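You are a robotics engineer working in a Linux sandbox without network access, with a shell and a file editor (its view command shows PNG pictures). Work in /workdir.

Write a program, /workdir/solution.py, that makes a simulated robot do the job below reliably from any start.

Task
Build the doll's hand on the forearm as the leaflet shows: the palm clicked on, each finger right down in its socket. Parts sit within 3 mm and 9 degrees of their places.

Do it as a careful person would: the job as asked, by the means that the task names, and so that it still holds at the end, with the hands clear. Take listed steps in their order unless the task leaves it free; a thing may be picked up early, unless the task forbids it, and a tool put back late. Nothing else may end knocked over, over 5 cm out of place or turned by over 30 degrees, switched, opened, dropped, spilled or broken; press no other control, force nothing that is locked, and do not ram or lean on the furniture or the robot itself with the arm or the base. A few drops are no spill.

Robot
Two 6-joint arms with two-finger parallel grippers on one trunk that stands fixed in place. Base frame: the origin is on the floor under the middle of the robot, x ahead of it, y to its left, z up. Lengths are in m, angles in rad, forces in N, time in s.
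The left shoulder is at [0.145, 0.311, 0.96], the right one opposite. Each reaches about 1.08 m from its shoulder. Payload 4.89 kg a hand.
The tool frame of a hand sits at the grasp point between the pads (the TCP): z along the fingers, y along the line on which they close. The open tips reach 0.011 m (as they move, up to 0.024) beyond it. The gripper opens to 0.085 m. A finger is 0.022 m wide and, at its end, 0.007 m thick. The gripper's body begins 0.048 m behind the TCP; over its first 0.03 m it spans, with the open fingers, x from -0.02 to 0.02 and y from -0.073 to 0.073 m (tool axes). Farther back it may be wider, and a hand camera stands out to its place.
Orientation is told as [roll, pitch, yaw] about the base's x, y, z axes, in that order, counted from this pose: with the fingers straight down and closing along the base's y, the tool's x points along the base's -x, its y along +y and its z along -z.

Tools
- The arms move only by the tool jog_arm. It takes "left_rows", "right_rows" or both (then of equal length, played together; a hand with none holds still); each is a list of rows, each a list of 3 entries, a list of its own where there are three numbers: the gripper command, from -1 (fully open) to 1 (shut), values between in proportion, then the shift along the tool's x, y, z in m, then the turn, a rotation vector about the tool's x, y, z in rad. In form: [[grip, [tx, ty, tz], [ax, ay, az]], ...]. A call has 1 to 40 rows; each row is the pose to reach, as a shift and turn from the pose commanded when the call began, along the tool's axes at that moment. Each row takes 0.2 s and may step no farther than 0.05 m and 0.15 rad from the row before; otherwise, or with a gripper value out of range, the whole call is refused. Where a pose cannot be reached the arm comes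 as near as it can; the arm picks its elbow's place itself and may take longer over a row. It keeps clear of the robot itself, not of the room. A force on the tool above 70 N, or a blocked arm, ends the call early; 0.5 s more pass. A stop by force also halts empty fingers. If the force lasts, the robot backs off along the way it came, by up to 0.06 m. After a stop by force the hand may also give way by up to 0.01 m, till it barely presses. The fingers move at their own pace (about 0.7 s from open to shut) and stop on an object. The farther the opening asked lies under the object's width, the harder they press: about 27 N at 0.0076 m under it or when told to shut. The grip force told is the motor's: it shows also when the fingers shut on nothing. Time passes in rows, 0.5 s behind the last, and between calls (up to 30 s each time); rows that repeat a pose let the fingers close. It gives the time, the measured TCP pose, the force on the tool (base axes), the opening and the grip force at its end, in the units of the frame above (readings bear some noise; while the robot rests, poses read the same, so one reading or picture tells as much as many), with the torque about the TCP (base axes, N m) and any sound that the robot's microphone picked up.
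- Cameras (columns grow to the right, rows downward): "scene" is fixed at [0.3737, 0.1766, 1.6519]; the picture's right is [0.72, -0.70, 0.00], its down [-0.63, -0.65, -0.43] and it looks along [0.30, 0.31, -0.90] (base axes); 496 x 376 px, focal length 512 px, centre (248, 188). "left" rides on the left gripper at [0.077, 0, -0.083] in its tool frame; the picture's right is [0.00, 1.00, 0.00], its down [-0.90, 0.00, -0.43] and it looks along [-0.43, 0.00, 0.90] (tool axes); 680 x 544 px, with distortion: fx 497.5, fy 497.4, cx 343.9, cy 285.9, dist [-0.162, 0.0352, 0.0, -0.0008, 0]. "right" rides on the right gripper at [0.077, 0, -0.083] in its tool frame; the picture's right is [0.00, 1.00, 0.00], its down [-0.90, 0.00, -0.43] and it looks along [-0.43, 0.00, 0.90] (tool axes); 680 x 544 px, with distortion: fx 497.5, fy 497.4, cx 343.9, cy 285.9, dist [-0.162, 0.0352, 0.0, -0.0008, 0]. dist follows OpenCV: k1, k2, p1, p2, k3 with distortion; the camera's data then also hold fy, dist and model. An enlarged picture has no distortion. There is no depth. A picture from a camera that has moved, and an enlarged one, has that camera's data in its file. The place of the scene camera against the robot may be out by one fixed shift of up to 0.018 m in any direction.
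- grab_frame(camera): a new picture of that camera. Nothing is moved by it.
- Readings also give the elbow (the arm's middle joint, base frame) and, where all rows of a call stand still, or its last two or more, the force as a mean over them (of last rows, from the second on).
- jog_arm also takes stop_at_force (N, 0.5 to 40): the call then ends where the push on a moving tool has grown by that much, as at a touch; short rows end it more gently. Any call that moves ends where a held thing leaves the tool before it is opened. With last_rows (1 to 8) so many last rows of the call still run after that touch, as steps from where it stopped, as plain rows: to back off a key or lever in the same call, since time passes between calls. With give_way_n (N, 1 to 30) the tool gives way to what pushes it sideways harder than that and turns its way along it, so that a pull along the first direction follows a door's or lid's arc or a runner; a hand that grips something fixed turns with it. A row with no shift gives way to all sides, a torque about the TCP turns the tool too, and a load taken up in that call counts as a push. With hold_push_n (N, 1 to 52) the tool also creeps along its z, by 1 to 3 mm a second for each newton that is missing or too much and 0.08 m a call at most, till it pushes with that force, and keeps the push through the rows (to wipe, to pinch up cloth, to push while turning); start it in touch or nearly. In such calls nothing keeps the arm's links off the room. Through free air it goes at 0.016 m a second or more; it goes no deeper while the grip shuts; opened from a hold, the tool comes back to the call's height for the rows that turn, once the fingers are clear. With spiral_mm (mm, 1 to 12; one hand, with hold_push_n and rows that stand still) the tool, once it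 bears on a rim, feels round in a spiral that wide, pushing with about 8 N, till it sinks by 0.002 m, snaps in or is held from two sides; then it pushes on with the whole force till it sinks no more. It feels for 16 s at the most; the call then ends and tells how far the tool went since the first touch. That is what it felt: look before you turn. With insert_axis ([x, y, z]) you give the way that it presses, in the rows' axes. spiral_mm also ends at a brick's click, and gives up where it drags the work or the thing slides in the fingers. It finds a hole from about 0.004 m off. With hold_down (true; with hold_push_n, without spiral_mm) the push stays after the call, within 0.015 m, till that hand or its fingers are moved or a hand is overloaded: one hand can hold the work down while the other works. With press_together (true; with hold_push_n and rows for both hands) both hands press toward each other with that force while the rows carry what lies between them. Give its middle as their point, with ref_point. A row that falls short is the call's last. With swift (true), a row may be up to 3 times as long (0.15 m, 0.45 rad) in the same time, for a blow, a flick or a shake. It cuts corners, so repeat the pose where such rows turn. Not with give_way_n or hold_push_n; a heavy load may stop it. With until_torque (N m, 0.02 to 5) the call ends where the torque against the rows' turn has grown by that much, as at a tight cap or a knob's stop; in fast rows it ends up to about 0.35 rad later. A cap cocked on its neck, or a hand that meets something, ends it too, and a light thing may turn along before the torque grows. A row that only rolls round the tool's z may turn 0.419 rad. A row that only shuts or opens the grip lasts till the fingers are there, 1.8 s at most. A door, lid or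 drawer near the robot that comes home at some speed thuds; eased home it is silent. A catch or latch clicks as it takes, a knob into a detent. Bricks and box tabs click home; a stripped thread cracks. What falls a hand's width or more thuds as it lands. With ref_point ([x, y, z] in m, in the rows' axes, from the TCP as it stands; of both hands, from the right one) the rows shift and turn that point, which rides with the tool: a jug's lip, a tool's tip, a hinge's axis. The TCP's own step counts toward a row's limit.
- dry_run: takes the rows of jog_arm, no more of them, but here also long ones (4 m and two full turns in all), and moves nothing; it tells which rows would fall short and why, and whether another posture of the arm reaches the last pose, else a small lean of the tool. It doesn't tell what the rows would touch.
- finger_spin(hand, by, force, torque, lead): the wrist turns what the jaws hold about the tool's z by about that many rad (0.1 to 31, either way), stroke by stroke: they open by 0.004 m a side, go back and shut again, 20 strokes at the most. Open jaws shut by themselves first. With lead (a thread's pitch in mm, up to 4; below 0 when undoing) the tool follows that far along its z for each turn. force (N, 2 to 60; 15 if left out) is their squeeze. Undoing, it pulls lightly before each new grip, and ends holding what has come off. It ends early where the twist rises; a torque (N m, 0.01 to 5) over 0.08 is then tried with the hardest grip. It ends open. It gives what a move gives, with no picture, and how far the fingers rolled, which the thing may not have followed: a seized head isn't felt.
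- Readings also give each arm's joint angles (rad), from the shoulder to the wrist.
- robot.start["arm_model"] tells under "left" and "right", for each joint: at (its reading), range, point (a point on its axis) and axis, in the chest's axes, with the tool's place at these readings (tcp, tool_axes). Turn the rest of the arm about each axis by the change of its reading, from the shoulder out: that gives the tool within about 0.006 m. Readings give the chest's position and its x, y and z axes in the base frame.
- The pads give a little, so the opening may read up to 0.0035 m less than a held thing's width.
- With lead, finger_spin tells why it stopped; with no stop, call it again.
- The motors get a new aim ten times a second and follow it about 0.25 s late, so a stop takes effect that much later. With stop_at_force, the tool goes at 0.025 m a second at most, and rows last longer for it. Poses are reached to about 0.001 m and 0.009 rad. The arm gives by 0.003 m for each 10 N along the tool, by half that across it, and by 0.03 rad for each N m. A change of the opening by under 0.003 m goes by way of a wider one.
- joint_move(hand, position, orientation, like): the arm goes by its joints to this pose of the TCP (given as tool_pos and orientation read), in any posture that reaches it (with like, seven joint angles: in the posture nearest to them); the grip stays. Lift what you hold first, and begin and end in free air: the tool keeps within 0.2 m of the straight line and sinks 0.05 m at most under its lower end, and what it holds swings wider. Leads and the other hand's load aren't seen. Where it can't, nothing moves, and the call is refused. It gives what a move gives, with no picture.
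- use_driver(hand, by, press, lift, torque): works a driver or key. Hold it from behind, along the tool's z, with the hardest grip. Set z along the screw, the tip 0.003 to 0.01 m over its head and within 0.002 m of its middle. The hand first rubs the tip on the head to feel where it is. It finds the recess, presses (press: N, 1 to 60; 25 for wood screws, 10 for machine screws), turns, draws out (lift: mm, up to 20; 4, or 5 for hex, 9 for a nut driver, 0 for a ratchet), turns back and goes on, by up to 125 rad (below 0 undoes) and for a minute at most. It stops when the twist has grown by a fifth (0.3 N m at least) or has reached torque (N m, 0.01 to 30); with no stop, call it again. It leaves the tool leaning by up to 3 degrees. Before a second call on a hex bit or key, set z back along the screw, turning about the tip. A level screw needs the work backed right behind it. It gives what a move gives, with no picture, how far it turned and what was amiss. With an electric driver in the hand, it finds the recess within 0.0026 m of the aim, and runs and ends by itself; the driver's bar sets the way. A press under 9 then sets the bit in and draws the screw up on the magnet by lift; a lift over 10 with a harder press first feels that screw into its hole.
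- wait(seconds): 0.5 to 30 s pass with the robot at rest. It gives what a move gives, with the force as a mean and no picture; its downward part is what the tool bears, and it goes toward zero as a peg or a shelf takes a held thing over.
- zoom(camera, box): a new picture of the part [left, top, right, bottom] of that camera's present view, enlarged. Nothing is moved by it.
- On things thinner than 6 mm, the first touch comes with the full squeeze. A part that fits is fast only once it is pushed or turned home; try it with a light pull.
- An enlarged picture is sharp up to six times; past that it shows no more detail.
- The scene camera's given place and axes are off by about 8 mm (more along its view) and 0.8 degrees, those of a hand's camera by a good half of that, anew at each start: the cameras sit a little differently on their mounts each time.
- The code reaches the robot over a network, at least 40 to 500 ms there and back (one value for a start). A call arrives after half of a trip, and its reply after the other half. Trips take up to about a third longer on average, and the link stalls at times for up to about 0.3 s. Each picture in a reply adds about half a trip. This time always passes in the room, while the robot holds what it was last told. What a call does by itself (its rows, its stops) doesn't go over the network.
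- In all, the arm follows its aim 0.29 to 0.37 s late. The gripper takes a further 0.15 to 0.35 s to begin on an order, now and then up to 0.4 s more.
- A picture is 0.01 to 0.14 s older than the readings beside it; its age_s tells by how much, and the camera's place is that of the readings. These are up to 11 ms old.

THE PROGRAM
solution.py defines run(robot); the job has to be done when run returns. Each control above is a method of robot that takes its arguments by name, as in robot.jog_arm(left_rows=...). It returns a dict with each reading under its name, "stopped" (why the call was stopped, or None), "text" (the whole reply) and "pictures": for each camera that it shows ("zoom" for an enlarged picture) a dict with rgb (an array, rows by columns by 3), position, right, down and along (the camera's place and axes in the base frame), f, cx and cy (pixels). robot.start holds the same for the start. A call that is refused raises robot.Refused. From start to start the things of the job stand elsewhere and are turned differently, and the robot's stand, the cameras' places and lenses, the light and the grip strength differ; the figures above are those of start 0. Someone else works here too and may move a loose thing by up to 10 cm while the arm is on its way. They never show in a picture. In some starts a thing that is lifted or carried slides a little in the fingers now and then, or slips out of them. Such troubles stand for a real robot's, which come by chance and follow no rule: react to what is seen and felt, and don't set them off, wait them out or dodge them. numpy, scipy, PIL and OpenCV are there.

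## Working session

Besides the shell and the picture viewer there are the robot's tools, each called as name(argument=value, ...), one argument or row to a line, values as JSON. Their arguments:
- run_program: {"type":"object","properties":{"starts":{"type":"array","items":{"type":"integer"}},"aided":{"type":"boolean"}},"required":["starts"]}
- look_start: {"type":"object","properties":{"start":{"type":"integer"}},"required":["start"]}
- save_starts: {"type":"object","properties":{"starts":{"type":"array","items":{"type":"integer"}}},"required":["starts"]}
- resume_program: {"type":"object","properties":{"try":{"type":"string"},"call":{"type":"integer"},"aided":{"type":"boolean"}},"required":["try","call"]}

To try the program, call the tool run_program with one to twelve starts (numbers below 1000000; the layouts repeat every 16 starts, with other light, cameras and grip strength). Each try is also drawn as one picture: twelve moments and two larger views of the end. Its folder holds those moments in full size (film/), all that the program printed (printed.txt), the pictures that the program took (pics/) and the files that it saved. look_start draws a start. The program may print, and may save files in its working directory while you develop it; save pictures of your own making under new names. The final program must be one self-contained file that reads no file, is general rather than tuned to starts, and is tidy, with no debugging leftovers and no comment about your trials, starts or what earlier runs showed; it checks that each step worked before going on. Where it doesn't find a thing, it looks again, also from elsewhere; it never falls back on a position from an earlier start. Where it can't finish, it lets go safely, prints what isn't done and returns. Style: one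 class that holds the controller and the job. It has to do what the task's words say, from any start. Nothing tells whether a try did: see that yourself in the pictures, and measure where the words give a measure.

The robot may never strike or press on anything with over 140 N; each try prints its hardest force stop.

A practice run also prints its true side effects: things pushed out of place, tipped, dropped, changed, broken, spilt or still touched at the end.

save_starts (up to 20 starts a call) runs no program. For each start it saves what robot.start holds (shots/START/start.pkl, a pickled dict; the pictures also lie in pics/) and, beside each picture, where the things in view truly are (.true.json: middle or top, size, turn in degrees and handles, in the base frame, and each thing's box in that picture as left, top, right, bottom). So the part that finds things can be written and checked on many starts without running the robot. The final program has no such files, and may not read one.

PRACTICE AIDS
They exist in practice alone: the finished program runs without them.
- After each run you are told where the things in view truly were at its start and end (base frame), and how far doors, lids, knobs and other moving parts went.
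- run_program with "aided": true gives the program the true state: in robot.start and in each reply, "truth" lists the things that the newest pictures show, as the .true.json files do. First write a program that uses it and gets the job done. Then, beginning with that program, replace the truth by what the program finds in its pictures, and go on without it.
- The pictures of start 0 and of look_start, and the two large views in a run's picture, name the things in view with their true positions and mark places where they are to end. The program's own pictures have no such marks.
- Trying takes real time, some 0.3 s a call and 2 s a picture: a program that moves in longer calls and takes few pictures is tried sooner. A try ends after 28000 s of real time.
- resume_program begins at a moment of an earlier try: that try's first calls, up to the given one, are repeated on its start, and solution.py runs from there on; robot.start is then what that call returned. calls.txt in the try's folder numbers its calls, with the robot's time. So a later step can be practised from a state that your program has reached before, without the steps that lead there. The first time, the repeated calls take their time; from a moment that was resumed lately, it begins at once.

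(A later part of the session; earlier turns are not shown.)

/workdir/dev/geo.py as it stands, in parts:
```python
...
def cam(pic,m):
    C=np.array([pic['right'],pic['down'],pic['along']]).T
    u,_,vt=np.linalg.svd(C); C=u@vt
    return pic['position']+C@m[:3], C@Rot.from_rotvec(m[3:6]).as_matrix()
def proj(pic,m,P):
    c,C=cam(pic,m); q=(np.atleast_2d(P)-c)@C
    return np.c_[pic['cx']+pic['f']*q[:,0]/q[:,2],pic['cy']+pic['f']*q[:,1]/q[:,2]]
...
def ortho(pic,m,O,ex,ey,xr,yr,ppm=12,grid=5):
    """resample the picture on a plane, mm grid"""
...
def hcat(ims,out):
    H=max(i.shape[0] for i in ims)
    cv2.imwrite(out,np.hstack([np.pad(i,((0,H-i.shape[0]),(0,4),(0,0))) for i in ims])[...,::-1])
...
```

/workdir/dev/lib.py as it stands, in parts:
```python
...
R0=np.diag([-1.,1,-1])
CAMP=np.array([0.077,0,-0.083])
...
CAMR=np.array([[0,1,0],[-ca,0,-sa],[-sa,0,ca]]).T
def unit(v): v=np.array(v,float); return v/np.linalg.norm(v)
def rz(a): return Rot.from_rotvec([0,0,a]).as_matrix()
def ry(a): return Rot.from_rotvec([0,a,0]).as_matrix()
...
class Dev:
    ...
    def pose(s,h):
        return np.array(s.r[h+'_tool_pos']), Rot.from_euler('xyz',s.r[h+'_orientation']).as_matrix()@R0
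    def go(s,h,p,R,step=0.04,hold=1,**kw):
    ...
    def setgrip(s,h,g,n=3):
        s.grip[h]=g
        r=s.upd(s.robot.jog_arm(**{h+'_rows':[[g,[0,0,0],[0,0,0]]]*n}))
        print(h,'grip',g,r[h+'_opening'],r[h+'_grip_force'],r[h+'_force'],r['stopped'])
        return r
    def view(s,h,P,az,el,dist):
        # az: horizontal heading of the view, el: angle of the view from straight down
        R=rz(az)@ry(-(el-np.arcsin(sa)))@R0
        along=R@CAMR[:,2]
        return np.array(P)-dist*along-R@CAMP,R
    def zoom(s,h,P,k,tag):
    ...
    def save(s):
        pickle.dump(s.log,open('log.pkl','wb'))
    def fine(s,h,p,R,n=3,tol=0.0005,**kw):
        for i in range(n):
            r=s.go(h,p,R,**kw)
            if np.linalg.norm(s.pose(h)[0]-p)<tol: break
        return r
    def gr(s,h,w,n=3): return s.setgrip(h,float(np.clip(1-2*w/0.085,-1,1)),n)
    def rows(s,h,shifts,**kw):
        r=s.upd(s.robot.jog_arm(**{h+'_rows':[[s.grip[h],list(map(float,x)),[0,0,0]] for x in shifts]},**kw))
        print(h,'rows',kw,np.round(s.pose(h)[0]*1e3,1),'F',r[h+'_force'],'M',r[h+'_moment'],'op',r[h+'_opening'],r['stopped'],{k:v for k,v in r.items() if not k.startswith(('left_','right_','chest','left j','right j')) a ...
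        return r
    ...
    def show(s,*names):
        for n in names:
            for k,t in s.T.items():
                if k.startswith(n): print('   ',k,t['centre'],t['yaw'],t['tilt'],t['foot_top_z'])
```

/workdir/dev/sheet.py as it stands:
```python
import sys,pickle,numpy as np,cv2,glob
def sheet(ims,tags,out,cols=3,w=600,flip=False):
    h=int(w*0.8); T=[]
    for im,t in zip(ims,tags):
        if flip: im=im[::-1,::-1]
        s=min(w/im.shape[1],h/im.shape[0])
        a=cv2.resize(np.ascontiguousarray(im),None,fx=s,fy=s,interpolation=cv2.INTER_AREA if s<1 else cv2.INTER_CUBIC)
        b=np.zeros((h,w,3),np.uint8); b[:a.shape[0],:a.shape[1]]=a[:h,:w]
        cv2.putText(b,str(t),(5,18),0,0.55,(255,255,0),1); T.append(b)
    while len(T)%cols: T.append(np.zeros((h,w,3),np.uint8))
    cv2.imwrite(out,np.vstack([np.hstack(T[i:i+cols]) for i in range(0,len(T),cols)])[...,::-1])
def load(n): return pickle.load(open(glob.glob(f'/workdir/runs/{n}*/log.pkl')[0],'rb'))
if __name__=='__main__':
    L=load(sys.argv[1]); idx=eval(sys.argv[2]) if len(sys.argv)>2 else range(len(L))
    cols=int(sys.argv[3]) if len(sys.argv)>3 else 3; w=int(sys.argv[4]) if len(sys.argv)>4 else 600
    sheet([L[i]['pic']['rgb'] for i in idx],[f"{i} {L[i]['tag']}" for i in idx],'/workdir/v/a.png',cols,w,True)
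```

```bash
cd /workdir; cat runs/008_start2/printed.txt | cut -c1-260 | sed 's/  */ /g'; python3 dev/sheet.py 008 "range(4,len(L))" 5 400
```

```text
right go [0.668 0.1802 0.9178] err mm [-2.7 0.7 0.5] [-0.0009 0.001 0.0019] F [0.0, 0.1, -0.5] op 0.085 None 
right go [0.6188 0.1388 0.8782] err mm [ 2.3 -0.8 0. ] [0.0039 0.0005 0.0021] F [0.4, 0.4, 0.0] op 0.085 None 
right go [0.6867 0.1317 0.9022] err mm [ 0.2 -0.8 -1. ] [ 0.0035 -0.0025 -0.0039] F [-0.3, 1.4, -0.3] op 0.085 None 
right go [0.6247 0.1937 0.9022] err mm [ 0. -0.2 -0.3] [-0.0024 0.0028 0.0018] F [0.5, 0.3, 0.5] op 0.085 None 
right go [0.7143 0.1678 0.9178] err mm [0.1 0.5 1.8] [-0.0038 0.0007 0.0003] F [-0.3, -0.2, 0.3] op 0.085 None 
right go [0.4748 0.2414 1.0499] err mm [-0.9 0.1 -2.1] [ 0.0026 -0.0002 0.0003] F [0.8, 0.4, 0.8] op 0.085 None 
right go [0.4748 0.2414 0.9699] err mm [ 2. -1.3 -1.8] [-0.003 -0.0017 -0.0035] F [0.1, -0.4, -0.1] op 0.085 None 
left go [0.637 0.256 0.85 ] err mm [-2. -2.8 0.4] [ 0.002 0.002 -0. ] F [-0.2, -0.1, 0.2] op 0.0849 None 
left grip 1.0 0.0 19.6 [0.2, 0.5, -0.2] None
left grip 0.2941176470588236 0.0297 0.2 [0.4, 0.8, -0.5] None
left grip -0.2941176470588234 0.0548 0.2 [-0.3, 0.1, 0.1] None
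left go [0.6372 0.256 0.762 ] err mm [-1.6 1.4 0.1] [0. 0. 0.] F [0.8, -0.2, 0.7] op 0.0548 None 
left go [0.6372 0.256 0.762 ] err mm [1.2 0.9 0. ] [0. 0. 0.] F [-0.4, 0.1, -1.0] op 0.0548 None 
left go [0.6372 0.256 0.762 ] err mm [ 0.3 0.6 -0.9] [0. 0. 0.] F [-0.5, 0.0, 0.0] op 0.0548 None 
left grip 1 0.0385 34.3 [0.2, -0.2, -0.3] None
left go [0.637 0.256 0.88 ] err mm [ 3.1 -0.4 1.3] [0. 0. 0.] F [-0.4, 0.3, -0.8] op 0.0385 None 
left go [0.6625 0.3728 0.87 ] err mm [-2.4 2.7 0.9] [0.002 0. 0. ] F [0.5, 0.8, 0.4] op 0.0385 None 
left go [0.6625 0.3728 0.87 ] err mm [ 0.9 -0.8 -1.3] [0. 0. 0.] F [-0.2, 0.2, 0.5] op 0.0385 None 
left go [0.6625 0.3728 0.87 ] err mm [ 0.7 -0.8 0.8] [0. 0. 0.] F [0.2, -0.2, 0.1] op 0.0385 None 
left rows {'stop_at_force': 5} [663.1 372.5 826.2] F [-0.5, -0.2, 1.4] M [0.07, 0.01, 0.02] op 0.0385 stopped in row 10 (left hand): the force on the tool changed by as much as was asked; the commanded pose now lies on the row's line, as far along as the tool 
left grip -0.2941176470588234 0.0554 0.0 [-0.5, -0.4, 0.2] None
left go [0.6625 0.3728 0.91 ] err mm [-0.6 -0.7 0.5] [0.002 0. 0. ] F [-0.5, -1.2, 0.2] op 0.0554 None 
 lace cuff [0.663, 0.372, 0.809] -103.0 0 [0.804, 0.814]
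 forearm stand [0.662, 0.373, 0.783] -99.0 0 [0.73, 0.837]
left go [0.7002 0.2064 0.878 ] err mm [-1.1 0.1 -2.3] [-0.0043 -0.0032 0.0031] F [0.0, 0.5, -0.2] op 0.0554 None 
left grip 0.17647058823529405 0.0354 0.1 [0.6, -0.4, -0.3] None
left go [0.7002 0.2064 0.784 ] err mm [ 0.1 -2.6 2.7] [-0.0044 0.0009 -0.0059] F [0.3, -0.1, -0.6] op 0.0354 None 
left go [0.7002 0.2064 0.784 ] err mm [0.1 0.6 0.9] [0.0043 0.0032 0.0021] F [-0.4, 0.4, 0.9] op 0.0354 None 
left go [0.7002 0.2064 0.784 ] err mm [ 0.5 -0.6 -0.1] [0.0043 0.0032 0.0021] F [0.1, 0.1, 1.1] op 0.0354 None 
left grip 1 0.0163 35.2 [0.1, 0.1, -0.1] None
left go [0.7002 0.2064 0.918 ] err mm [-0.7 -0.7 -2. ] [0.0029 0.0008 0.0031] F [0.0, 0.2, 0.2] op 0.0163 None 
left go [0.6625 0.3728 0.92 ] err mm [3.8 2.9 3. ] [ 0.0052 0.0012 -0.0069] F [0.1, 1.0, -0.2] op 0.0163 None 
left go [0.6625 0.3728 0.889 ] err mm [-1.8 0.8 1.1] [-0.0036 -0.0035 0.0001] F [0.3, -0.2, 0.2] op 0.0163 None 
left go [0.6625 0.3728 0.889 ] err mm [ 0. -1.4 -1.1] [-0.0036 -0.0035 0.0001] F [0.1, -0.7, 0.4] op 0.0163 None 
left go [0.6625 0.3728 0.889 ] err mm [0.5 0.1 0. ] [ 0.0049 -0.0008 0. ] F [-0.5, 0.1, 0.0] op 0.0163 None 
left rows {'stop_at_force': 25} [662.2 372.5 884.5] F [-0.2, 0.2, -1.0] M [-0.01, -0.01, 0.01] op 0.0163 None {'t': 87.4}
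left rows {'stop_at_force': 25} [661.1 372.3 882.7] F [0.4, 0.4, 1.0] M [-0.05, 0.01, 0.01] op 0.0163 None {'t': 89.0}
left rows {'stop_at_force': 25} [662.5 372. 881.8] F [-1.6, -0.7, 6.7] M [-0.08, 0.08, -0.02] op 0.0163 None {'t': 90.5}
left rows {'stop_at_force': 25} [662.8 372.1 881.7] F [0.0, 0.3, 12.2] M [0.01, 0.02, 0.01] op 0.0163 None {'t': 92.1}
left rows {'stop_at_force': 25} [662.9 372.2 881.6] F [-1.2, -0.3, 18.8] M [-0.1, 0.04, 0.02] op 0.0163 None {'t': 93.5}
left rows {'stop_at_force': 25} [663.3 372.4 881.4] F [-3.0, 0.3, 25.1] M [-0.09, 0.18, 0.0] op 0.0163 None {'t': 95.0}
left rows {'stop_at_force': 25} [663.6 372.4 881.3] F [-1.1, -0.6, 29.5] M [-0.14, 0.09, 0.01] op 0.0163 None {'t': 96.5}
left rows {'stop_at_force': 25} [664.1 372.2 881.5] F [-1.4, -1.1, 36.2] M [-0.12, 0.15, -0.01] op 0.0163 None {'t': 98.0}
 doll palm [0.664, 0.372, 0.861] -99.0 1 [0.836, 0.885]
 forearm stand [0.662, 0.373, 0.783] -99.0 0 [0.73, 0.837]
 lace cuff [0.663, 0.372, 0.809] -103.0 0 [0.804, 0.814]
left rows {'hold_push_n': 30} [664.3 372.2 881.5] F [2.3, 0.3, 30.2] M [-0.1, -0.03, 0.01] op 0.0163 None {'t': 100.3}
 doll palm [0.664, 0.372, 0.861] -99.0 1 [0.836, 0.885]
 forearm stand [0.662, 0.373, 0.783] -99.0 0 [0.73, 0.837]
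 lace cuff [0.663, 0.372, 0.809] -103.0 0 [0.804, 0.814]
left grip 0.05882352941176472 0.0402 0.1 [-0.4, 0.2, -0.8] None
left go [0.6625 0.3728 0.95 ] err mm [ -2.6 0.5 -15.6] [0.0035 0.0096 0.0001] F [0.0, 0.1, 0.5] op 0.0402 None 
 doll palm [0.751, 0.381, 0.738] -66.0 93 [0.728, 0.748]
 forearm stand [0.662, 0.373, 0.783] -99.0 0 [0.73, 0.837]
 lace cuff [0.663, 0.372, 0.809] -103.0 0 [0.804, 0.814]
```

View /workdir/v/a.png

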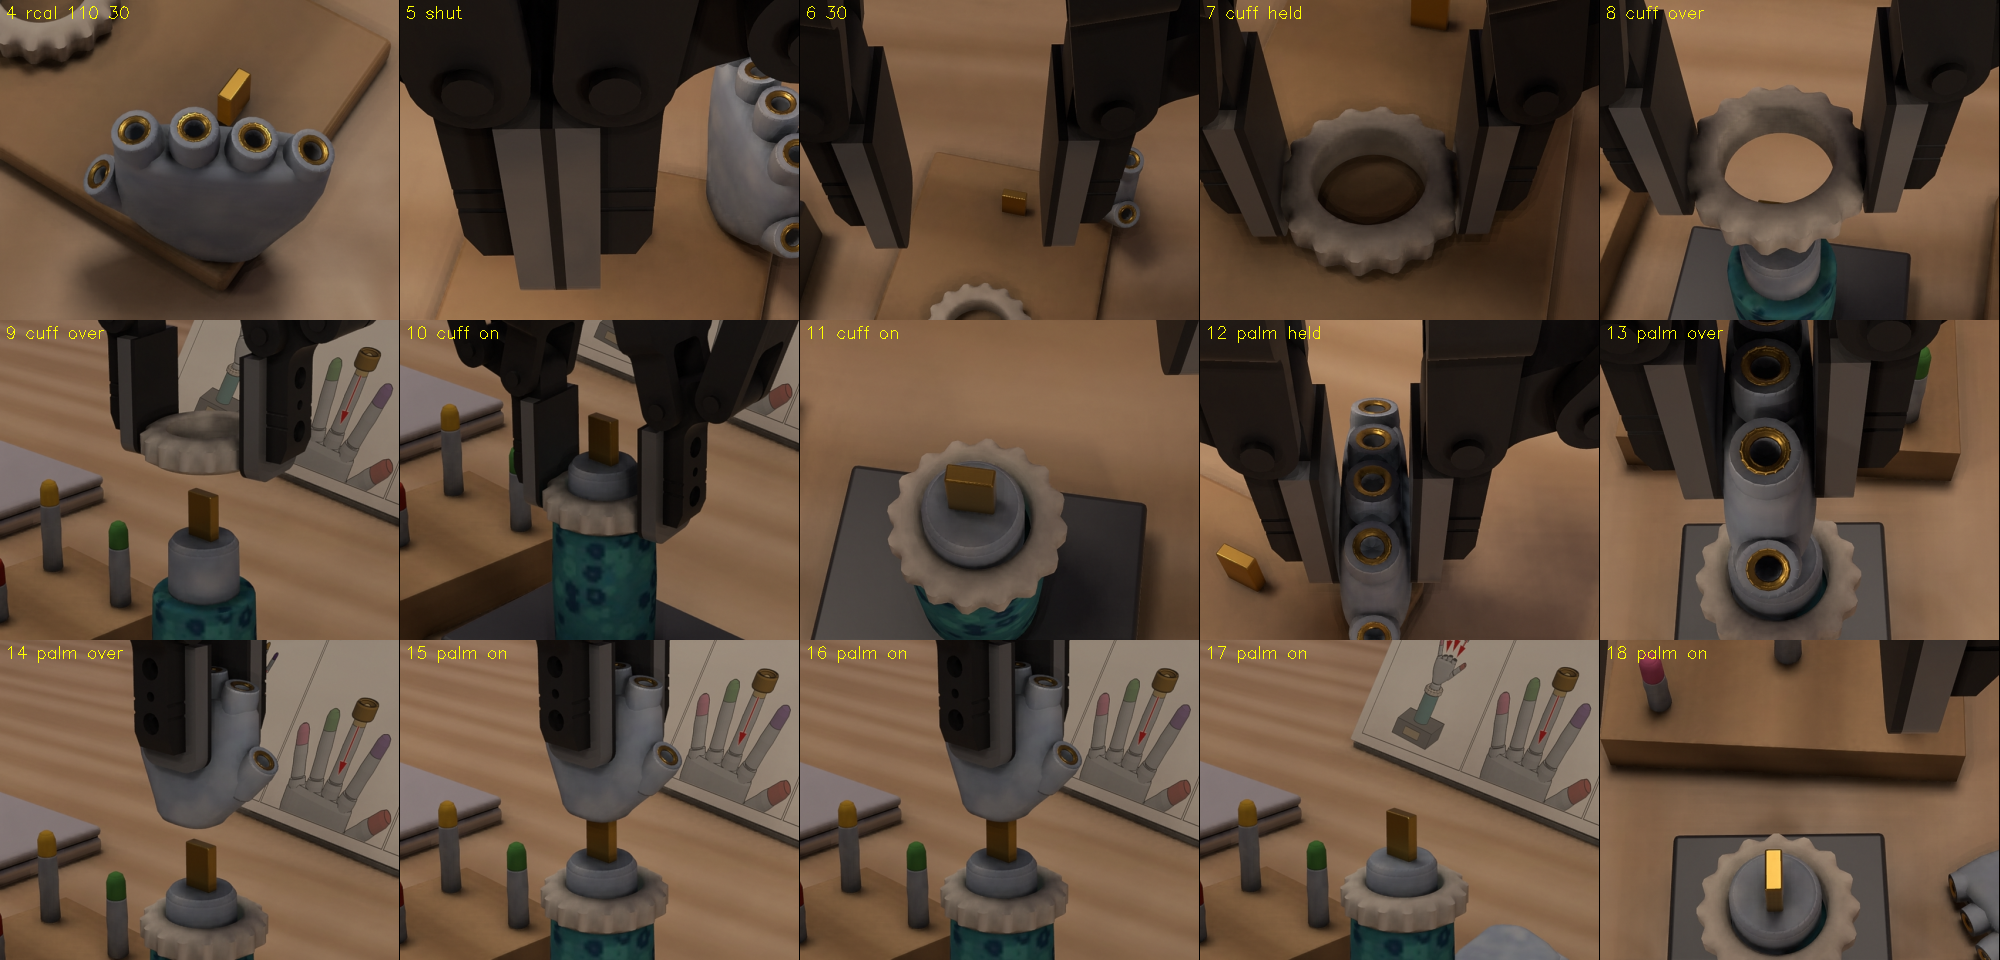

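```bash
cd /workdir; cat > dev/t4.py <<'EOF'
from geo import *
from scipy.optimize import least_squares
from scipy.ndimage import map_coordinates
m,P0=pickle.load(open('v/m2.pkl','rb')); L=load('006')[:12]+[load('005')[i] for i in (5,6,7,8)]
ex=unit((P0[3]-P0[0])*[1,1,0]); ey=np.cross(Z,ex); O=P0[:4].mean(0); O[2]=0.738
print(O*1e3,np.degrees(np.arctan2(ex[1],ex[0])))
th=np.linspace(0,2*np.pi,48,endpoint=False)
def circ(x,j):
    c=O+x[0]*ex+x[1]*ey+x[2]*Z; a=x[3]; e1=np.cos(a)*ex-np.sin(a)*Z
    return c,c+x[4]*(np.cos(th)[:,None]*e1+np.sin(th)[:,None]*ey),np.sin(a)*ex+np.cos(a)*Z
G=[]
for e in L:
    a=cv2.GaussianBlur(e['pic']['rgb'].astype(np.float32),(0,0),0.7); G.append((a[...,0]-a[...,2])/(a.sum(2)+10))
for j,a in enumerate([-22,-10,0,12,52]):
    x=np.array([(P0[j]-O)@ex,0,P0[j][2]-O[2],np.radians(a),0.0034])
    for it in range(4):
        obs=[]
        for i,e in enumerate(L):
            pic=e['pic']; c,P,n=circ(x,j)
            if n@unit(cam(pic,m)[0]-c)<0.5: continue
            uv=proj(pic,m,P); t=np.roll(uv,-1,0)-np.roll(uv,1,0); nn=np.c_[t[:,1],-t[:,0]]; nn/=np.linalg.norm(nn,axis=1)[:,None]
            if np.sum(nn*(uv-uv.mean(0)))<0: nn=-nn
            s=np.arange(-7,7.01,.25); Q=uv[:,None]+s[None,:,None]*nn[:,None]-.5
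            g=map_coordinates(G[i],[Q[...,1],Q[...,0]],order=1); dg=g[:,:-8]-g[:,8:]; k=dg.argmax(1); ok=dg.max(1)>0.1
            if ok.mean()<0.8: continue
            obs.append((i,ok,uv+s[k+4,None]*nn,nn))
        def res(y):
            c,P,n=circ(y[:5],j); o=[]
            for k,(i,ok,q,nn) in enumerate(obs): o.append(((proj(L[i]['pic'],m,P)+y[5+2*k:7+2*k]-q)*nn).sum(1)[ok])
            return np.r_[np.concatenate(o),y[5:]*0.5]
        r=least_squares(res,np.r_[x,np.zeros(2*len(obs))],loss='soft_l1',f_scale=.5,x_scale='jac'); x=r.x[:5]
    print(j,len(obs),x[:3]*1e3,'ang',np.degrees(x[3]),'r',x[4]*1e3,np.std(r.fun))
A=load('008')
hcat([ortho(L[2]['pic'],m,O,ex,Z,(-30,36),(10,56),14),ortho(L[13]['pic'],m,O+[0,0,.048],ex,ey,(-5,15),(-10,10),30,1)],'v/a.png')
# pads in the frame of the given camera
ims=[]
for k,yr in ((5,14),(6,30)):
    pic=A[k]['pic']; c,C=cam(pic,np.zeros(6)); Rt=C@CAMR.T; pt=c-Rt@CAMP; p,R=A[k]['pose']
    print('reading minus camera tcp',Rt.T@(p-pt)*1e3)
    ims.append(ortho(pic,m,pt+Rt[:,0]*0.011,Rt[:,1],-Rt[:,2],(-yr,yr),(-28,16),18,2))
hcat(ims,'v/b.png')
EOF
python3 dev/t4.py
```

```text
[703.8  207.33 738.  ] -165.0786167619802
0 9 [-18.34   0.04  42.23] ang -21.47271748586507 r 3.4163295562867724 0.5588744971183233
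1 15 [-6.21  0.   45.58] ang -10.470458601100926 r 3.4355241451156324 0.6659835521168396
2 16 [ 6.14 -0.02 47.98] ang -0.03760972121227822 r 3.429318068819716 0.819479165227028
3 16 [18.49 -0.02 45.22] ang 11.765518184258275 r 3.4335456173593806 0.611628800947915
4 10 [27.45 -0.   25.3 ] ang 41.23055181824712 r 3.4053740523779887 0.8100186959580744
reading minus camera tcp [-1.4   0.15 -0.6 ]
reading minus camera tcp [-1.4   0.05 -0.6 ]
```

View /workdir/v/a.png

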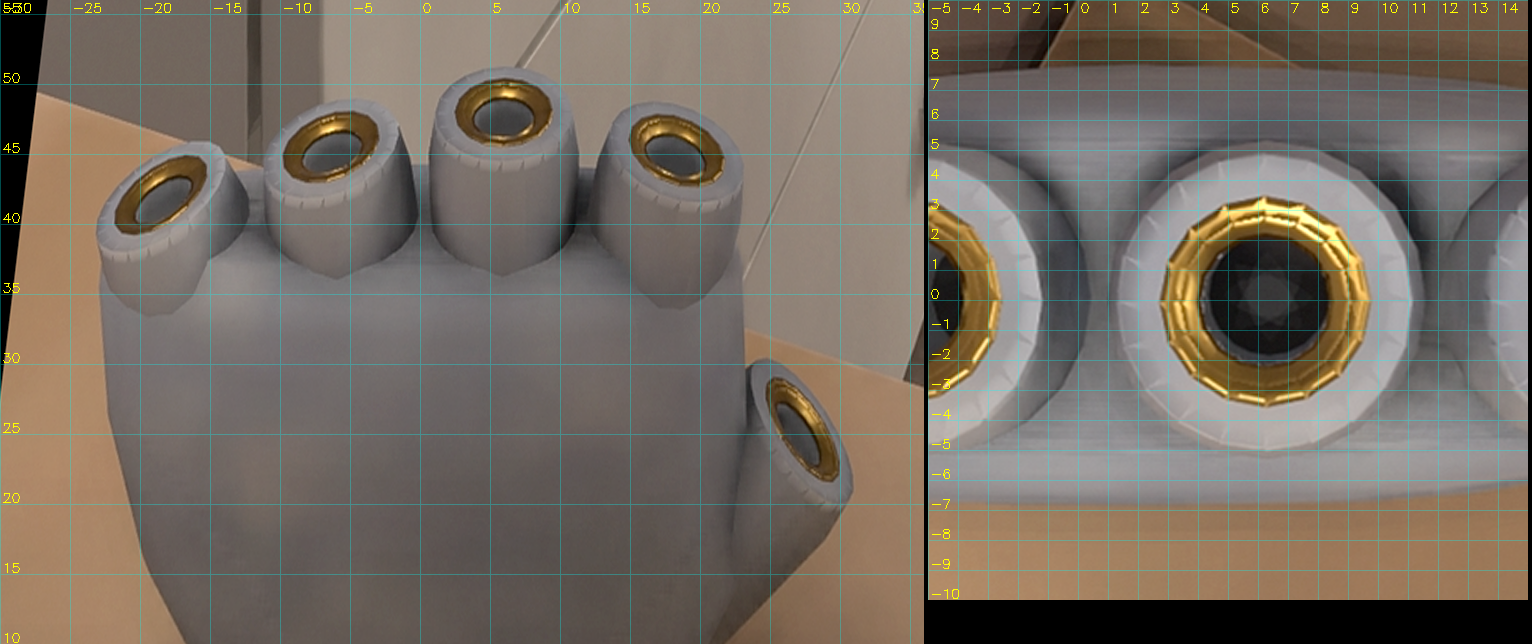

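View /workdir/v/b.png

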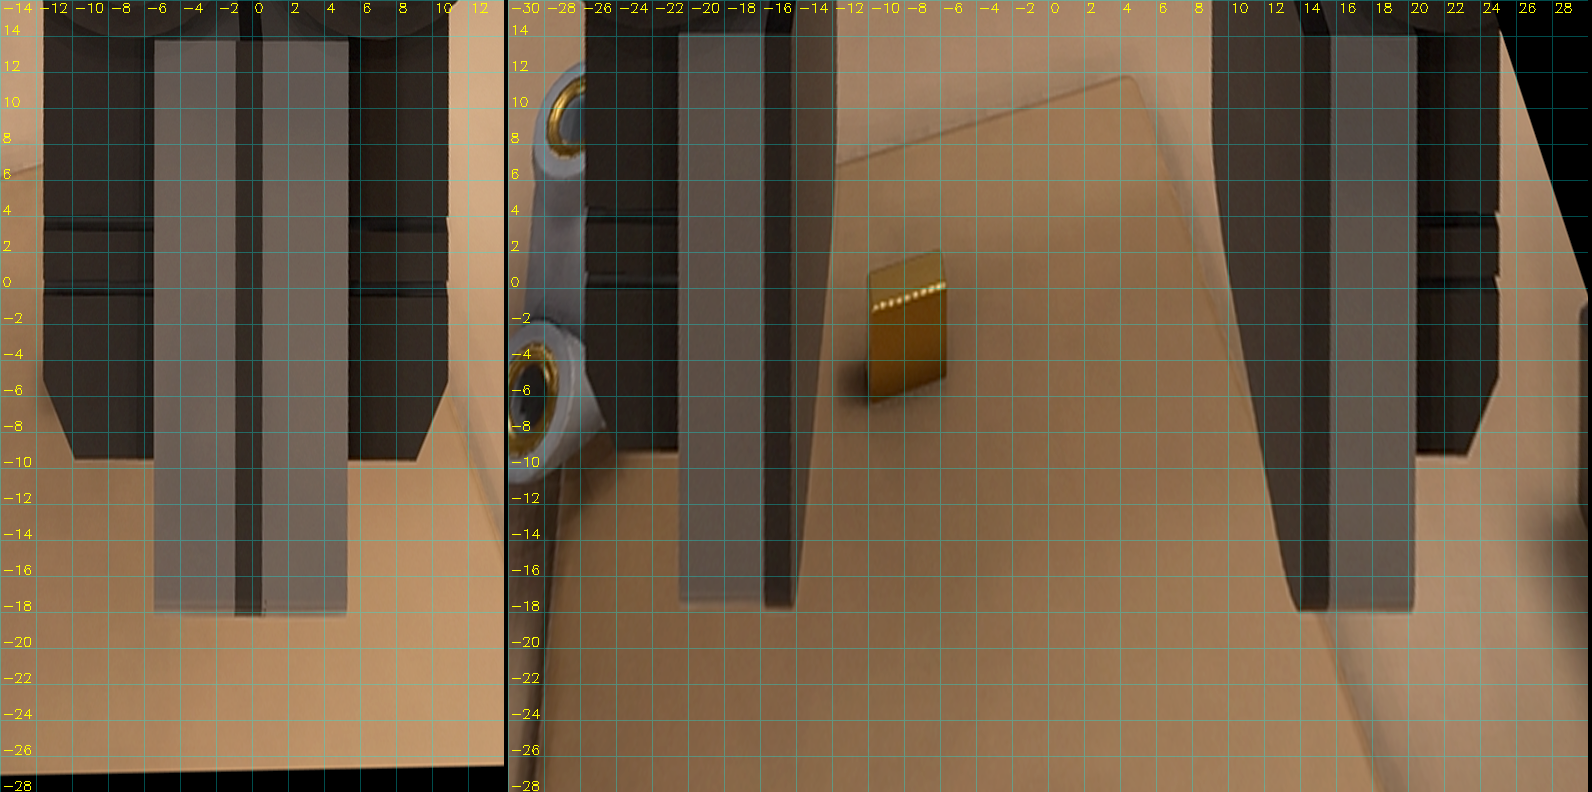

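```bash
cd /workdir; cat > dev/p5.py <<'EOF'
def run(robot):
    np.set_printoptions(suppress=True,precision=4,linewidth=170)
    d=Dev(robot); h='left'
    try:
        S=np.array([0.6625,0.3728,0.73]); sy=np.radians(-98.7)
        p,R=d.view('right',S+[0,0,.13],np.radians(35),np.radians(80),0.36); d.go('right',p+[0,0,.12],R); d.go('right',p,R)
        d.go(h,[0.637,0.256,0.85],R0); d.gr(h,0.055)
        d.fine(h,[0.6372,0.2560,0.762],R0); d.setgrip(h,1)
        d.go(h,[0.637,0.256,0.88],R0); d.fine(h,S+[0,0,0.14],R0)
        d.rows(h,[[0,0,0.005*i] for i in range(1,11)],stop_at_force=5)
        d.gr(h,0.055); d.go(h,S+[0,0,0.18],R0)
        py=np.radians(-165.08); PO=np.array([0.7038,0.20733,0.738])
        Rp=rz(py+np.pi)@R0
        d.go(h,PO+[0,0,0.14],Rp); d.gr(h,0.035); d.fine(h,PO+[0,0,0.046],Rp); d.setgrip(h,1)
        p,R=d.pose(h); Ph=R.T@(PO-p); Rh=R.T@rz(py)
        d.go(h,PO+[0,0,0.22],Rp)
        Rs=rz(sy)@Rh.T
        Rv=Rot.from_rotvec(np.array([-np.sin(.6),np.cos(.6),0])*0.8).as_matrix()@Rs
        d.go(h,S+[0,0,0.27],Rv,hold=3); p,R=d.pose(h); d.zoom('right',p+R@Ph,6,'palm under')
        d.go(h,S+[0,0,0.19],Rs); d.fine(h,S+[0,0,0.107+0.004]-Rs@Ph,Rs)
        d.zoom('right',S+[0,0,.125],4,'palm over')
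        for k in range(9):
            r=d.rows(h,[[0,0,0.0015*i] for i in range(1,3)],stop_at_force=25)
            if r['left_force'][2]>25: break
        d.zoom('right',S+[0,0,.115],4,'palm on'); d.show('doll','fore','lace')
        d.gr(h,0.04); d.go(h,S+[0,0,0.22],Rs)
        d.zoom('right',S+[0,0,.115],4,'palm on'); d.show('doll','fore','lace')
        RK=np.array([0.6855,0.4911,0]); Rk=rz(np.radians(-103)); Rg=rz(sy)@R0
        F=dict(pink=((24,-45),42,(-18.4,42.2,-21.5)),red=((0,0),40,(27.45,25.3,41.5)),green=((24,45),50,(-6.2,45.6,-10.5)),yellow=((-24,45),55,(6.15,48,0)),purple=((-24,-45),48,(18.5,45.2,11.8)))
        for n,(xy,L,(sx,sz,a)) in F.items():
            print('=====',n)
            B=RK+Rk@np.r_[xy,0]*1e-3+[0,0,0.737]
            p,R=d.pose(h); d.go(h,[p[0],p[1],0.97],Rg); d.gr(h,0.025); d.go(h,np.r_[B[:2],0.97],Rg)
            d.go(h,B+[0,0,L*1e-3+0.04],Rg); d.fine(h,B+[0,0,L*1e-3+0.008],Rg); d.setgrip(h,1)
            p,R=d.pose(h); Ph=R.T@(B-p); Rh=R.T@rz(sy)
            d.rows(h,[[0,0,-0.003*i] for i in range(1,3)]);d.rows(h,[[0,0,-0.005*i] for i in range(1,4)])
            d.go(h,np.r_[B[:2],0.97],Rg)
            Rf=rz(sy)@ry(np.radians(a)); M=S+[0,0,0.093]+rz(sy)@[sx*1e-3,0,sz*1e-3]; Rt=Rf@Rh.T
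            d.go(h,M+Rf[:,2]*0.035-Rt@Ph,Rt); d.fine(h,M+Rf[:,2]*0.005-Rt@Ph,Rt)
            d.zoom('right',M+Rf[:,2]*0.012,6,n+' over'); d.zoom(h,M+Rf[:,2]*0.015,3,n+' over')
            for k in range(9):
                r=d.rows(h,[[0,0,0.0015*i] for i in range(1,3)],stop_at_force=15)
                if np.linalg.norm(r['left_force'])>15: break
            d.zoom('right',M+Rf[:,2]*0.012,6,n+' in'); d.show(n,'doll','fore')
            d.gr(h,0.02); d.rows(h,[[0,0,-0.01*i] for i in range(1,6)])
            d.zoom('right',S+[0,0,.14],4,n+' free'); d.show(n)
    finally:
        d.save()
EOF
cat dev/lib.py dev/p5.py > solution.py
```

```text
(no output)
```

run_program(
  starts=[2],
  aided=true,
)

```text
start 2: the program ran to its end; ended at 301 s after 192 calls; force stops 0; side effects: none; picture: runs/009_start2/film.png
truly, at the start (base frame, m): forearm stand middle [0.662, 0.373, 0.783], turned -99.0 degrees; lace cuff middle [0.637, 0.256, 0.743], turned -104.0 degrees; purple-tipped finger middle [0.646, 0.525, 0.761], turned -103.0 degrees; pink-tipped finger middle [0.636, 0.478, 0.758], turned -103.0 degrees; red-tipped thumb middle [0.685, 0.491, 0.757], turned -103.0 degrees; yellow-tipped finger middle [0.734, 0.505, 0.764], turned -103.0 degrees; green-tipped finger middle [0.723, 0.458, 0.762], turned -103.0 degrees; gold ring middle [0.56, 0.255, 0.742], turned 32.0 degrees; doll palm middle [0.7, 0.207, 0.762], turned -165.0 degrees; small parts board middle [0.641, 0.255, 0.74], turned -104.0 degrees
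truly, at the end (base frame, m): forearm stand middle [0.662, 0.373, 0.783], turned -99.0 degrees; lace cuff middle [0.662, 0.372, 0.809], turned -103.0 degrees; purple-tipped finger middle [0.646, 0.525, 0.761], turned -103.0 degrees; pink-tipped finger middle [0.636, 0.478, 0.758], turned -103.0 degrees; red-tipped thumb middle [0.685, 0.491, 0.757], turned -103.0 degrees; yellow-tipped finger middle [0.734, 0.505, 0.764], turned -103.0 degrees; green-tipped finger middle [0.723, 0.458, 0.762], turned -103.0 degrees; gold ring middle [0.56, 0.255, 0.742], turned 32.0 degrees; doll palm middle [0.662, 0.369, 0.846], turned -99.0 degrees; small parts board middle [0.641, 0.255, 0.74], turned -104.0 degrees; finger rack middle [0.685, 0.491, 0.74], turned -103.0 degrees
-0.8] op 0.0247 None 
left go [0.6471 0.5246 0.793 ] err mm [ -31.2 -104.3  455.8] [-0.4422 -0.2525 -0.9955] F [0.5, -0.8, -0.2] op 0.0247 None 
left grip 1 0.0 28.3 [-0.5, -0.2, 0.2] None
left rows {} [ 614.3  424.7 1253.5] F [-0.2, 0.3, 0.0] M [0.0, 0.04, -0.04] op 0.0 None {'t': 270.4}
left rows {} [ 613.2  431.7 1266. ] F [-0.3, 0.3, -0.2] M [0.02, 0.02, 0.0] op 0.0 None {'t': 272.1}
left go [0.6471 0.5246 0.97  ] err mm [-33.3 -86.5 285.2] [-0.4321 -0.2387 -0.9663] F [-0.4, -0.8, 0.5] op 0.0 None 
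left go [0.6121 0.1418 1.3813] err mm [   0.8  287.  -121.6] [-0.1956  0.0325  0.0188] F [0.5, 0.3, 0.7] op 0.0 None 
left go [0.613  0.1479 1.3519] err mm [ -1.1 271.4 -88.6] [-0.1953  0.0341  0.0018] F [-0.4, 0.1, 0.3] op 0.0 None 
left go [0.613  0.1479 1.3519] err mm [ -1.8 266.9 -86.6] [-0.192   0.0266 -0.0079] F [-0.7, -0.7, 0.2] op 0.0 None 
left go [0.613  0.1479 1.3519] err mm [ -2.5 261.9 -84.3] [-0.192   0.0266 -0.0079] F [-0.3, 0.8, 0.7] op 0.0 None 
left rows {'stop_at_force': 15} [ 610.5  409.9 1263.6] F [-0.7, 0.0, -0.3] M [0.01, 0.0, 0.01] op 0.0 None {'t': 281.6}
left rows {'stop_at_force': 15} [ 609.8  408.5 1261.6] F [0.1, -0.2, -0.8] M [0.01, 0.0, 0.01] op 0.0 None {'t': 283.1}
left rows {'stop_at_force': 15} [ 609.   407.2 1258.4] F [0.5, 0.3, -0.5] M [-0.02, 0.01, -0.02] op 0.0 None {'t': 284.7}
left rows {'stop_at_force': 15} [ 608.6  404.8 1256. ] F [0.8, -0.7, 1.0] M [-0.01, -0.02, 0.03] op 0.0 None {'t': 287.0}
left rows {'stop_at_force': 15} [ 610.1  404.1 1253. ] F [-0.2, -0.1, 0.1] M [0.03, -0.01, -0.03] op 0.0 None {'t': 288.4}
left rows {'stop_at_force': 15} [ 609.3  402.8 1250.1] F [-0.1, -0.2, 0.4] M [0.03, -0.03, -0.03] op 0.0 None {'t': 289.9}
left rows {'stop_at_force': 15} [ 608.3  402.5 1247.7] F [0.3, -0.1, 0.9] M [0.03, -0.01, 0.0] op 0.0 None {'t': 291.5}
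left rows {'stop_at_force': 15} [ 608.6  401.2 1244.4] F [0.2, -0.9, 0.7] M [0.01, -0.03, 0.01] op 0.0 None {'t': 293.1}
left rows {'stop_at_force': 15} [ 608.5  399.1 1242.2] F [-0.2, 0.1, -0.2] M [-0.01, -0.01, 0.0] op 0.0 None {'t': 294.8}
    purple-tipped finger [0.646, 0.525, 0.761] -103.0 0 [0.737, 0.785]
    doll palm [0.662, 0.369, 0.846] -99.0 0 [0.822, 0.87]
    forearm stand [0.662, 0.373, 0.783] -99.0 0 [0.73, 0.837]
left grip 0.5294117647058824 0.0201 0.0 [0.0, -0.2, -0.5] None
left rows {} [ 610.5  420.6 1286.5] F [0.3, 0.1, -0.4] M [-0.02, -0.03, -0.01] op 0.0201 None {'t': 300.1}
    purple-tipped finger [0.646, 0.525, 0.761] -103.0 0 [0.737, 0.785]
```

```bash
cd /workdir; grep -v ' go ' runs/009_start2/printed.txt | sed 's/  */ /g; s/{.stop_at_force.: //; s/left rows//; s/the force on the tool changed.*{/{/' | cut -c1-160 ; python3 dev/sheet.py 009 "range(0,len(L))" 6 330
```

```text
left grip -0.2941176470588234 0.0551 0.0 [-0.6, -0.8, 0.1] None
left grip 1 0.0384 34.3 [-0.6, 0.1, -0.1] None
 5} [662.6 372.2 826.8] F [0.9, 0.1, -0.2] M [0.01, -0.03, 0.03] op 0.0384 stopped in row 10 (left hand): {'t': 28.5, 'stopped in row 10 (left hand)': "the forc
left grip -0.2941176470588234 0.0549 0.2 [0.4, 0.8, -0.5] None
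left grip 0.17647058823529405 0.0354 0.1 [-1.1, -0.4, 0.1] None
left grip 1 0.0168 34.8 [-0.3, 0.3, 0.0] None
 25} [662.9 372.5 883.5] F [-0.3, 0.1, -0.7] M [0.05, -0.02, -0.01] op 0.0168 None {'t': 59.8}
 25} [663.1 373. 880.4] F [0.8, 2.4, 0.7] M [0.1, -0.02, 0.01] op 0.0168 None {'t': 61.3}
 25} [663. 373.1 877.8] F [0.4, 1.8, 0.4] M [0.08, 0.01, 0.0] op 0.0168 None {'t': 62.7}
 25} [662.9 372.7 874.9] F [1.5, 3.0, 1.8] M [0.09, -0.01, 0.0] op 0.0168 None {'t': 64.2}
 25} [663.1 372.8 872.5] F [-0.9, 3.1, 1.7] M [0.16, 0.06, -0.01] op 0.0168 None {'t': 65.7}
 25} [663.2 372.7 870.2] F [-1.9, 3.8, 4.4] M [0.12, 0.05, -0.01] op 0.0168 None {'t': 67.1}
 25} [662.8 373.3 869.4] F [-4.8, 4.1, 8.1] M [0.05, 0.0, -0.01] op 0.0168 None {'t': 68.5, 'heard': 'snap'}
 25} [662.8 373.3 869.4] F [-6.4, 3.5, 16.0] M [0.05, 0.07, 0.0] op 0.0168 None {'t': 70.1}
 25} [662.9 373.2 869.4] F [-7.5, 1.6, 21.8] M [0.03, 0.15, 0.0] op 0.0168 None {'t': 71.7}
 doll palm [0.662, 0.369, 0.846] -99.0 1 [0.822, 0.87]
 forearm stand [0.662, 0.373, 0.783] -99.0 0 [0.73, 0.837]
 lace cuff [0.662, 0.372, 0.809] -103.0 0 [0.804, 0.814]
left grip 0.05882352941176472 0.0399 0.1 [0.2, 0.1, -0.7] None
 doll palm [0.662, 0.369, 0.846] -99.0 0 [0.822, 0.87]
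 forearm stand [0.662, 0.373, 0.783] -99.0 0 [0.73, 0.837]
 lace cuff [0.662, 0.372, 0.809] -103.0 0 [0.804, 0.814]
===== pink
left grip 0.4117647058823529 0.025 0.1 [-0.7, -0.2, 0.3] None
left grip 1 0.0 26.8 [-0.8, -0.1, -0.2] None
 {} [660.3 385.3 955.2] F [-0.1, 0.3, -0.5] M [0.02, 0.01, -0.01] op 0.0 None {'t': 94.8}
 {} [658.4 386. 970.3] F [0.2, 0.6, 0.3] M [0.01, -0.03, 0.02] op 0.0 None {'t': 96.5}
 15} [ 702.6 384.2 1096.9] F [-0.2, -0.1, 0.2] M [-0.04, 0.01, -0.03] op 0.0 None {'t': 107.5}
 15} [ 702.2 382.9 1093.7] F [-0.6, 0.4, 0.5] M [0.0, -0.04, 0.0] op 0.0 None {'t': 109.1}
 15} [ 702.8 381.9 1090.5] F [0.5, -0.4, -0.3] M [0.0, -0.01, 0.01] op 0.0 None {'t': 110.5}
 15} [ 701.9 380.5 1087.2] F [0.7, 0.1, 0.0] M [-0.01, -0.03, 0.01] op 0.0 None {'t': 112.0}
 15} [ 702.3 379.6 1085.1] F [-0.4, -0.4, -0.6] M [-0.03, 0.01, 0.03] op 0.0 None {'t': 113.4}
 15} [ 701.9 379.5 1082.6] F [0.3, 0.5, -1.3] M [0.01, 0.0, 0.0] op 0.0 None {'t': 115.0}
 15} [ 701.2 378.2 1080.2] F [-0.5, 0.0, -0.7] M [0.0, -0.02, 0.03] op 0.0 None {'t': 116.4}
 15} [ 701.6 377.1 1077. ] F [0.0, -0.6, -0.4] M [0.0, 0.01, 0.02] op 0.0 None {'t': 117.8}
 15} [ 700.9 375.7 1074.9] F [0.4, 0.3, 1.0] M [0.0, -0.03, -0.01] op 0.0 None {'t': 119.3}
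 pink-tipped finger [0.636, 0.478, 0.758] -103.0 0 [0.737, 0.779]
 doll palm [0.662, 0.369, 0.846] -99.0 0 [0.822, 0.87]
 forearm stand [0.662, 0.373, 0.783] -99.0 0 [0.73, 0.837]
left grip 0.5294117647058824 0.02 0.0 [0.1, -1.5, -0.2] None
 {} [ 704.6 394.6 1120.2] F [-0.6, -0.3, 0.2] M [0.01, 0.02, 0.01] op 0.02 None {'t': 124.3}
 pink-tipped finger [0.636, 0.478, 0.758] -103.0 0 [0.737, 0.779]
===== red
left grip 0.4117647058823529 0.0246 0.0 [-0.1, 0.7, -0.7] None
left grip 1 0.0 28.6 [-0.6, -0.2, 0.2] None
 {} [ 701.7 409.6 1090.3] F [-0.3, 0.7, -0.4] M [0.01, -0.03, -0.03] op 0.0 None {'t': 138.5}
 {} [ 703.3 414.7 1104.7] F [-0.2, 0.4, 0.2] M [0.04, 0.04, 0.04] op 0.0 None {'t': 140.1}
 15} [ 694. 391.9 1096.3] F [-0.8, -0.4, 0.6] M [-0.02, -0.03, 0.01] op 0.0 None {'t': 149.4}
 15} [ 693.8 392.2 1093.1] F [-0.1, 1.0, 0.7] M [0.01, -0.01, -0.02] op 0.0 None {'t': 151.0}
 15} [ 693.1 390.7 1089.7] F [0.1, 0.0, -0.3] M [0.01, -0.01, 0.01] op 0.0 None {'t': 152.5}
 15} [ 693.2 390.9 1087.5] F [0.3, -0.6, -0.7] M [0.0, 0.0, 0.03] op 0.0 None {'t': 153.9}
 15} [ 692.6 389.5 1084.6] F [0.3, 0.1, -0.7] M [0.01, -0.03, -0.01] op 0.0 None {'t': 155.5}
 15} [ 692.7 389.3 1082.1] F [-0.3, 0.0, 0.0] M [0.0, 0.02, -0.01] op 0.0 None {'t': 156.9}
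 15} [ 692.4 387.1 1079. ] F [-0.1, -1.1, -0.7] M [0.02, -0.02, 0.0] op 0.0 None {'t': 159.2}
 15} [ 692.8 385.9 1076.7] F [0.8, -0.1, -0.5] M [0.03, 0.01, 0.0] op 0.0 None {'t': 160.7}
 15} [ 692. 384.6 1072.4] F [0.5, -0.1, 0.1] M [0.03, 0.03, 0.0] op 0.0 None {'t': 162.2}
 red-tipped thumb [0.685, 0.491, 0.757] -103.0 0 [0.737, 0.777]
 doll palm [0.662, 0.369, 0.846] -99.0 0 [0.822, 0.87]
 forearm stand [0.662, 0.373, 0.783] -99.0 0 [0.73, 0.837]
left grip 0.5294117647058824 0.0199 0.0 [0.3, 0.6, 0.3] None
 {} [ 694. 400.3 1121.5] F [0.6, 1.3, -0.6] M [-0.03, -0.01, 0.0] op 0.0199 None {'t': 167.2}
 red-tipped thumb [0.685, 0.491, 0.757] -103.0 0 [0.737, 0.777]
===== green
left grip 0.4117647058823529 0.0247 0.1 [-0.1, 0.2, 0.1] None
left grip 1 0.0 28.0 [0.9, 0.2, -0.2] None
 {} [ 692.2 413.7 1111.8] F [0.2, 0.2, 0.0] M [0.03, -0.02, -0.04] op 0.0 None {'t': 182.4}
 {} [ 692. 418.2 1126.3] F [0.0, 0.4, 0.3] M [0.0, 0.0, 0.04] op 0.0 None {'t': 184.1}
 15} [ 642.7 399.5 1243.9] F [-0.2, -0.1, -0.2] M [0.01, 0.01, 0.01] op 0.0 None {'t': 194.9}
 15} [ 643.8 398. 1241. ] F [-0.4, 0.0, 0.0] M [0.03, -0.01, 0.0] op 0.0 None {'t': 196.3}
 15} [ 643.7 396.9 1237.9] F [-0.6, -0.1, 0.5] M [0.01, 0.01, 0.01] op 0.0 None {'t': 197.8}
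 15} [ 643.6 395.9 1235.8] F [0.2, 0.2, 0.1] M [-0.02, 0.0, 0.02] op 0.0 None {'t': 199.2}
 15} [ 643.5 394.5 1233.4] F [0.1, 0.4, 0.9] M [0.02, 0.03, 0.01] op 0.0 None {'t': 200.7}
 15} [ 643.3 393.8 1231. ] F [-0.2, -1.1, -0.8] M [0.01, 0.02, -0.05] op 0.0 None {'t': 202.2}
 15} [ 644.2 391.6 1228.1] F [0.2, 0.0, 0.5] M [0.01, 0.0, 0.0] op 0.0 None {'t': 203.7}
 15} [ 644.4 389.2 1225.3] F [0.1, -0.2, -0.3] M [-0.01, -0.03, 0.01] op 0.0 None {'t': 205.3}
 15} [ 642.8 387.6 1222.5] F [-0.1, -0.3, 0.6] M [-0.01, 0.0, -0.02] op 0.0 None {'t': 206.7}
 green-tipped finger [0.723, 0.458, 0.762] -103.0 0 [0.737, 0.787]
 doll palm [0.662, 0.369, 0.846] -99.0 0 [0.822, 0.87]
 forearm stand [0.662, 0.373, 0.783] -99.0 0 [0.73, 0.837]
left grip 0.5294117647058824 0.0199 0.0 [0.2, 0.2, -0.8] None
 {} [ 643.9 412.2 1266.9] F [0.5, -0.3, 0.2] M [-0.04, -0.02, -0.01] op 0.0199 None {'t': 211.6}
 green-tipped finger [0.723, 0.458, 0.762] -103.0 0 [0.737, 0.787]
===== yellow
left grip 0.4117647058823529 0.0247 0.0 [-0.7, -0.4, 0.0] None
left grip 1 0.0001 28.2 [0.1, -0.6, 0.2] None
 {} [ 645.6 426.1 1221.8] F [0.9, -0.6, 0.4] M [0.04, -0.01, -0.05] op 0.0001 None {'t': 226.2}
 {} [ 647.4 432.4 1236.2] F [-0.6, 0.3, 0.1] M [-0.01, -0.02, 0.01] op 0.0001 None {'t': 227.8}
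 15} [ 619.2 388.2 1274.9] F [0.7, -0.5, 0.0] M [0.0, -0.02, 0.0] op 0.0001 None {'t': 236.9}
 15} [ 619. 387.2 1271.6] F [0.3, 0.1, -0.9] M [0.02, 0.01, 0.0] op 0.0001 None {'t': 238.3}
 15} [ 619.6 385.1 1268.2] F [-0.4, -0.7, 0.4] M [0.02, -0.01, -0.01] op 0.0001 None {'t': 240.6}
 15} [ 620. 383.7 1264.9] F [0.8, -1.2, -0.3] M [-0.01, 0.03, 0.0] op 0.0001 None {'t': 242.0}
 15} [ 619.2 382.5 1262.5] F [-0.3, -0.4, -0.1] M [0.0, 0.0, -0.02] op 0.0001 None {'t': 243.5}
 15} [ 618.4 381.1 1260.4] F [0.9, -0.1, 0.5] M [0.0, 0.01, -0.03] op 0.0001 None {'t': 245.1}
 15} [ 617.9 379.8 1258.1] F [0.5, 0.8, 0.1] M [0.04, 0.0, 0.01] op 0.0001 None {'t': 246.8}
 15} [ 617.9 378.6 1254.9] F [0.7, 0.1, 0.6] M [-0.03, 0.02, -0.01] op 0.0001 None {'t': 248.4}
 15} [ 617.2 377.3 1252.7] F [-0.5, 0.0, 0.1] M [-0.03, 0.01, 0.05] op 0.0001 None {'t': 250.0}
 yellow-tipped finger [0.734, 0.505, 0.764] -103.0 0 [0.737, 0.792]
 doll palm [0.662, 0.369, 0.846] -99.0 0 [0.822, 0.87]
 forearm stand [0.662, 0.373, 0.783] -99.0 0 [0.73, 0.837]
left grip 0.5294117647058824 0.0201 0.0 [0.0, 0.2, 0.2] None
 {} [ 618.5 399.6 1297.3] F [0.3, -0.4, -1.1] M [-0.01, -0.02, -0.02] op 0.0201 None {'t': 255.3}
 yellow-tipped finger [0.734, 0.505, 0.764] -103.0 0 [0.737, 0.792]
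===== purple
left grip 0.4117647058823529 0.0247 0.0 [0.1, -0.5, -0.2] None
left grip 1 0.0 28.3 [-0.5, -0.2, 0.2] None
 {} [ 614.3 424.7 1253.5] F [-0.2, 0.3, 0.0] M [0.0, 0.04, -0.04] op 0.0 None {'t': 270.4}
 {} [ 613.2 431.7 1266. ] F [-0.3, 0.3, -0.2] M [0.02, 0.02, 0.0] op 0.0 None {'t': 272.1}
 15} [ 610.5 409.9 1263.6] F [-0.7, 0.0, -0.3] M [0.01, 0.0, 0.01] op 0.0 None {'t': 281.6}
 15} [ 609.8 408.5 1261.6] F [0.1, -0.2, -0.8] M [0.01, 0.0, 0.01] op 0.0 None {'t': 283.1}
 15} [ 609. 407.2 1258.4] F [0.5, 0.3, -0.5] M [-0.02, 0.01, -0.02] op 0.0 None {'t': 284.7}
 15} [ 608.6 404.8 1256. ] F [0.8, -0.7, 1.0] M [-0.01, -0.02, 0.03] op 0.0 None {'t': 287.0}
 15} [ 610.1 404.1 1253. ] F [-0.2, -0.1, 0.1] M [0.03, -0.01, -0.03] op 0.0 None {'t': 288.4}
 15} [ 609.3 402.8 1250.1] F [-0.1, -0.2, 0.4] M [0.03, -0.03, -0.03] op 0.0 None {'t': 289.9}
 15} [ 608.3 402.5 1247.7] F [0.3, -0.1, 0.9] M [0.03, -0.01, 0.0] op 0.0 None {'t': 291.5}
 15} [ 608.6 401.2 1244.4] F [0.2, -0.9, 0.7] M [0.01, -0.03, 0.01] op 0.0 None {'t': 293.1}
 15} [ 608.5 399.1 1242.2] F [-0.2, 0.1, -0.2] M [-0.01, -0.01, 0.0] op 0.0 None {'t': 294.8}
 purple-tipped finger [0.646, 0.525, 0.761] -103.0 0 [0.737, 0.785]
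 doll palm [0.662, 0.369, 0.846] -99.0 0 [0.822, 0.87]
 forearm stand [0.662, 0.373, 0.783] -99.0 0 [0.73, 0.837]
left grip 0.5294117647058824 0.0201 0.0 [0.0, -0.2, -0.5] None
 {} [ 610.5 420.6 1286.5] F [0.3, 0.1, -0.4] M [-0.02, -0.03, -0.01] op 0.0201 None {'t': 300.1}
 purple-tipped finger [0.646, 0.525, 0.761] -103.0 0 [0.737, 0.785]
```

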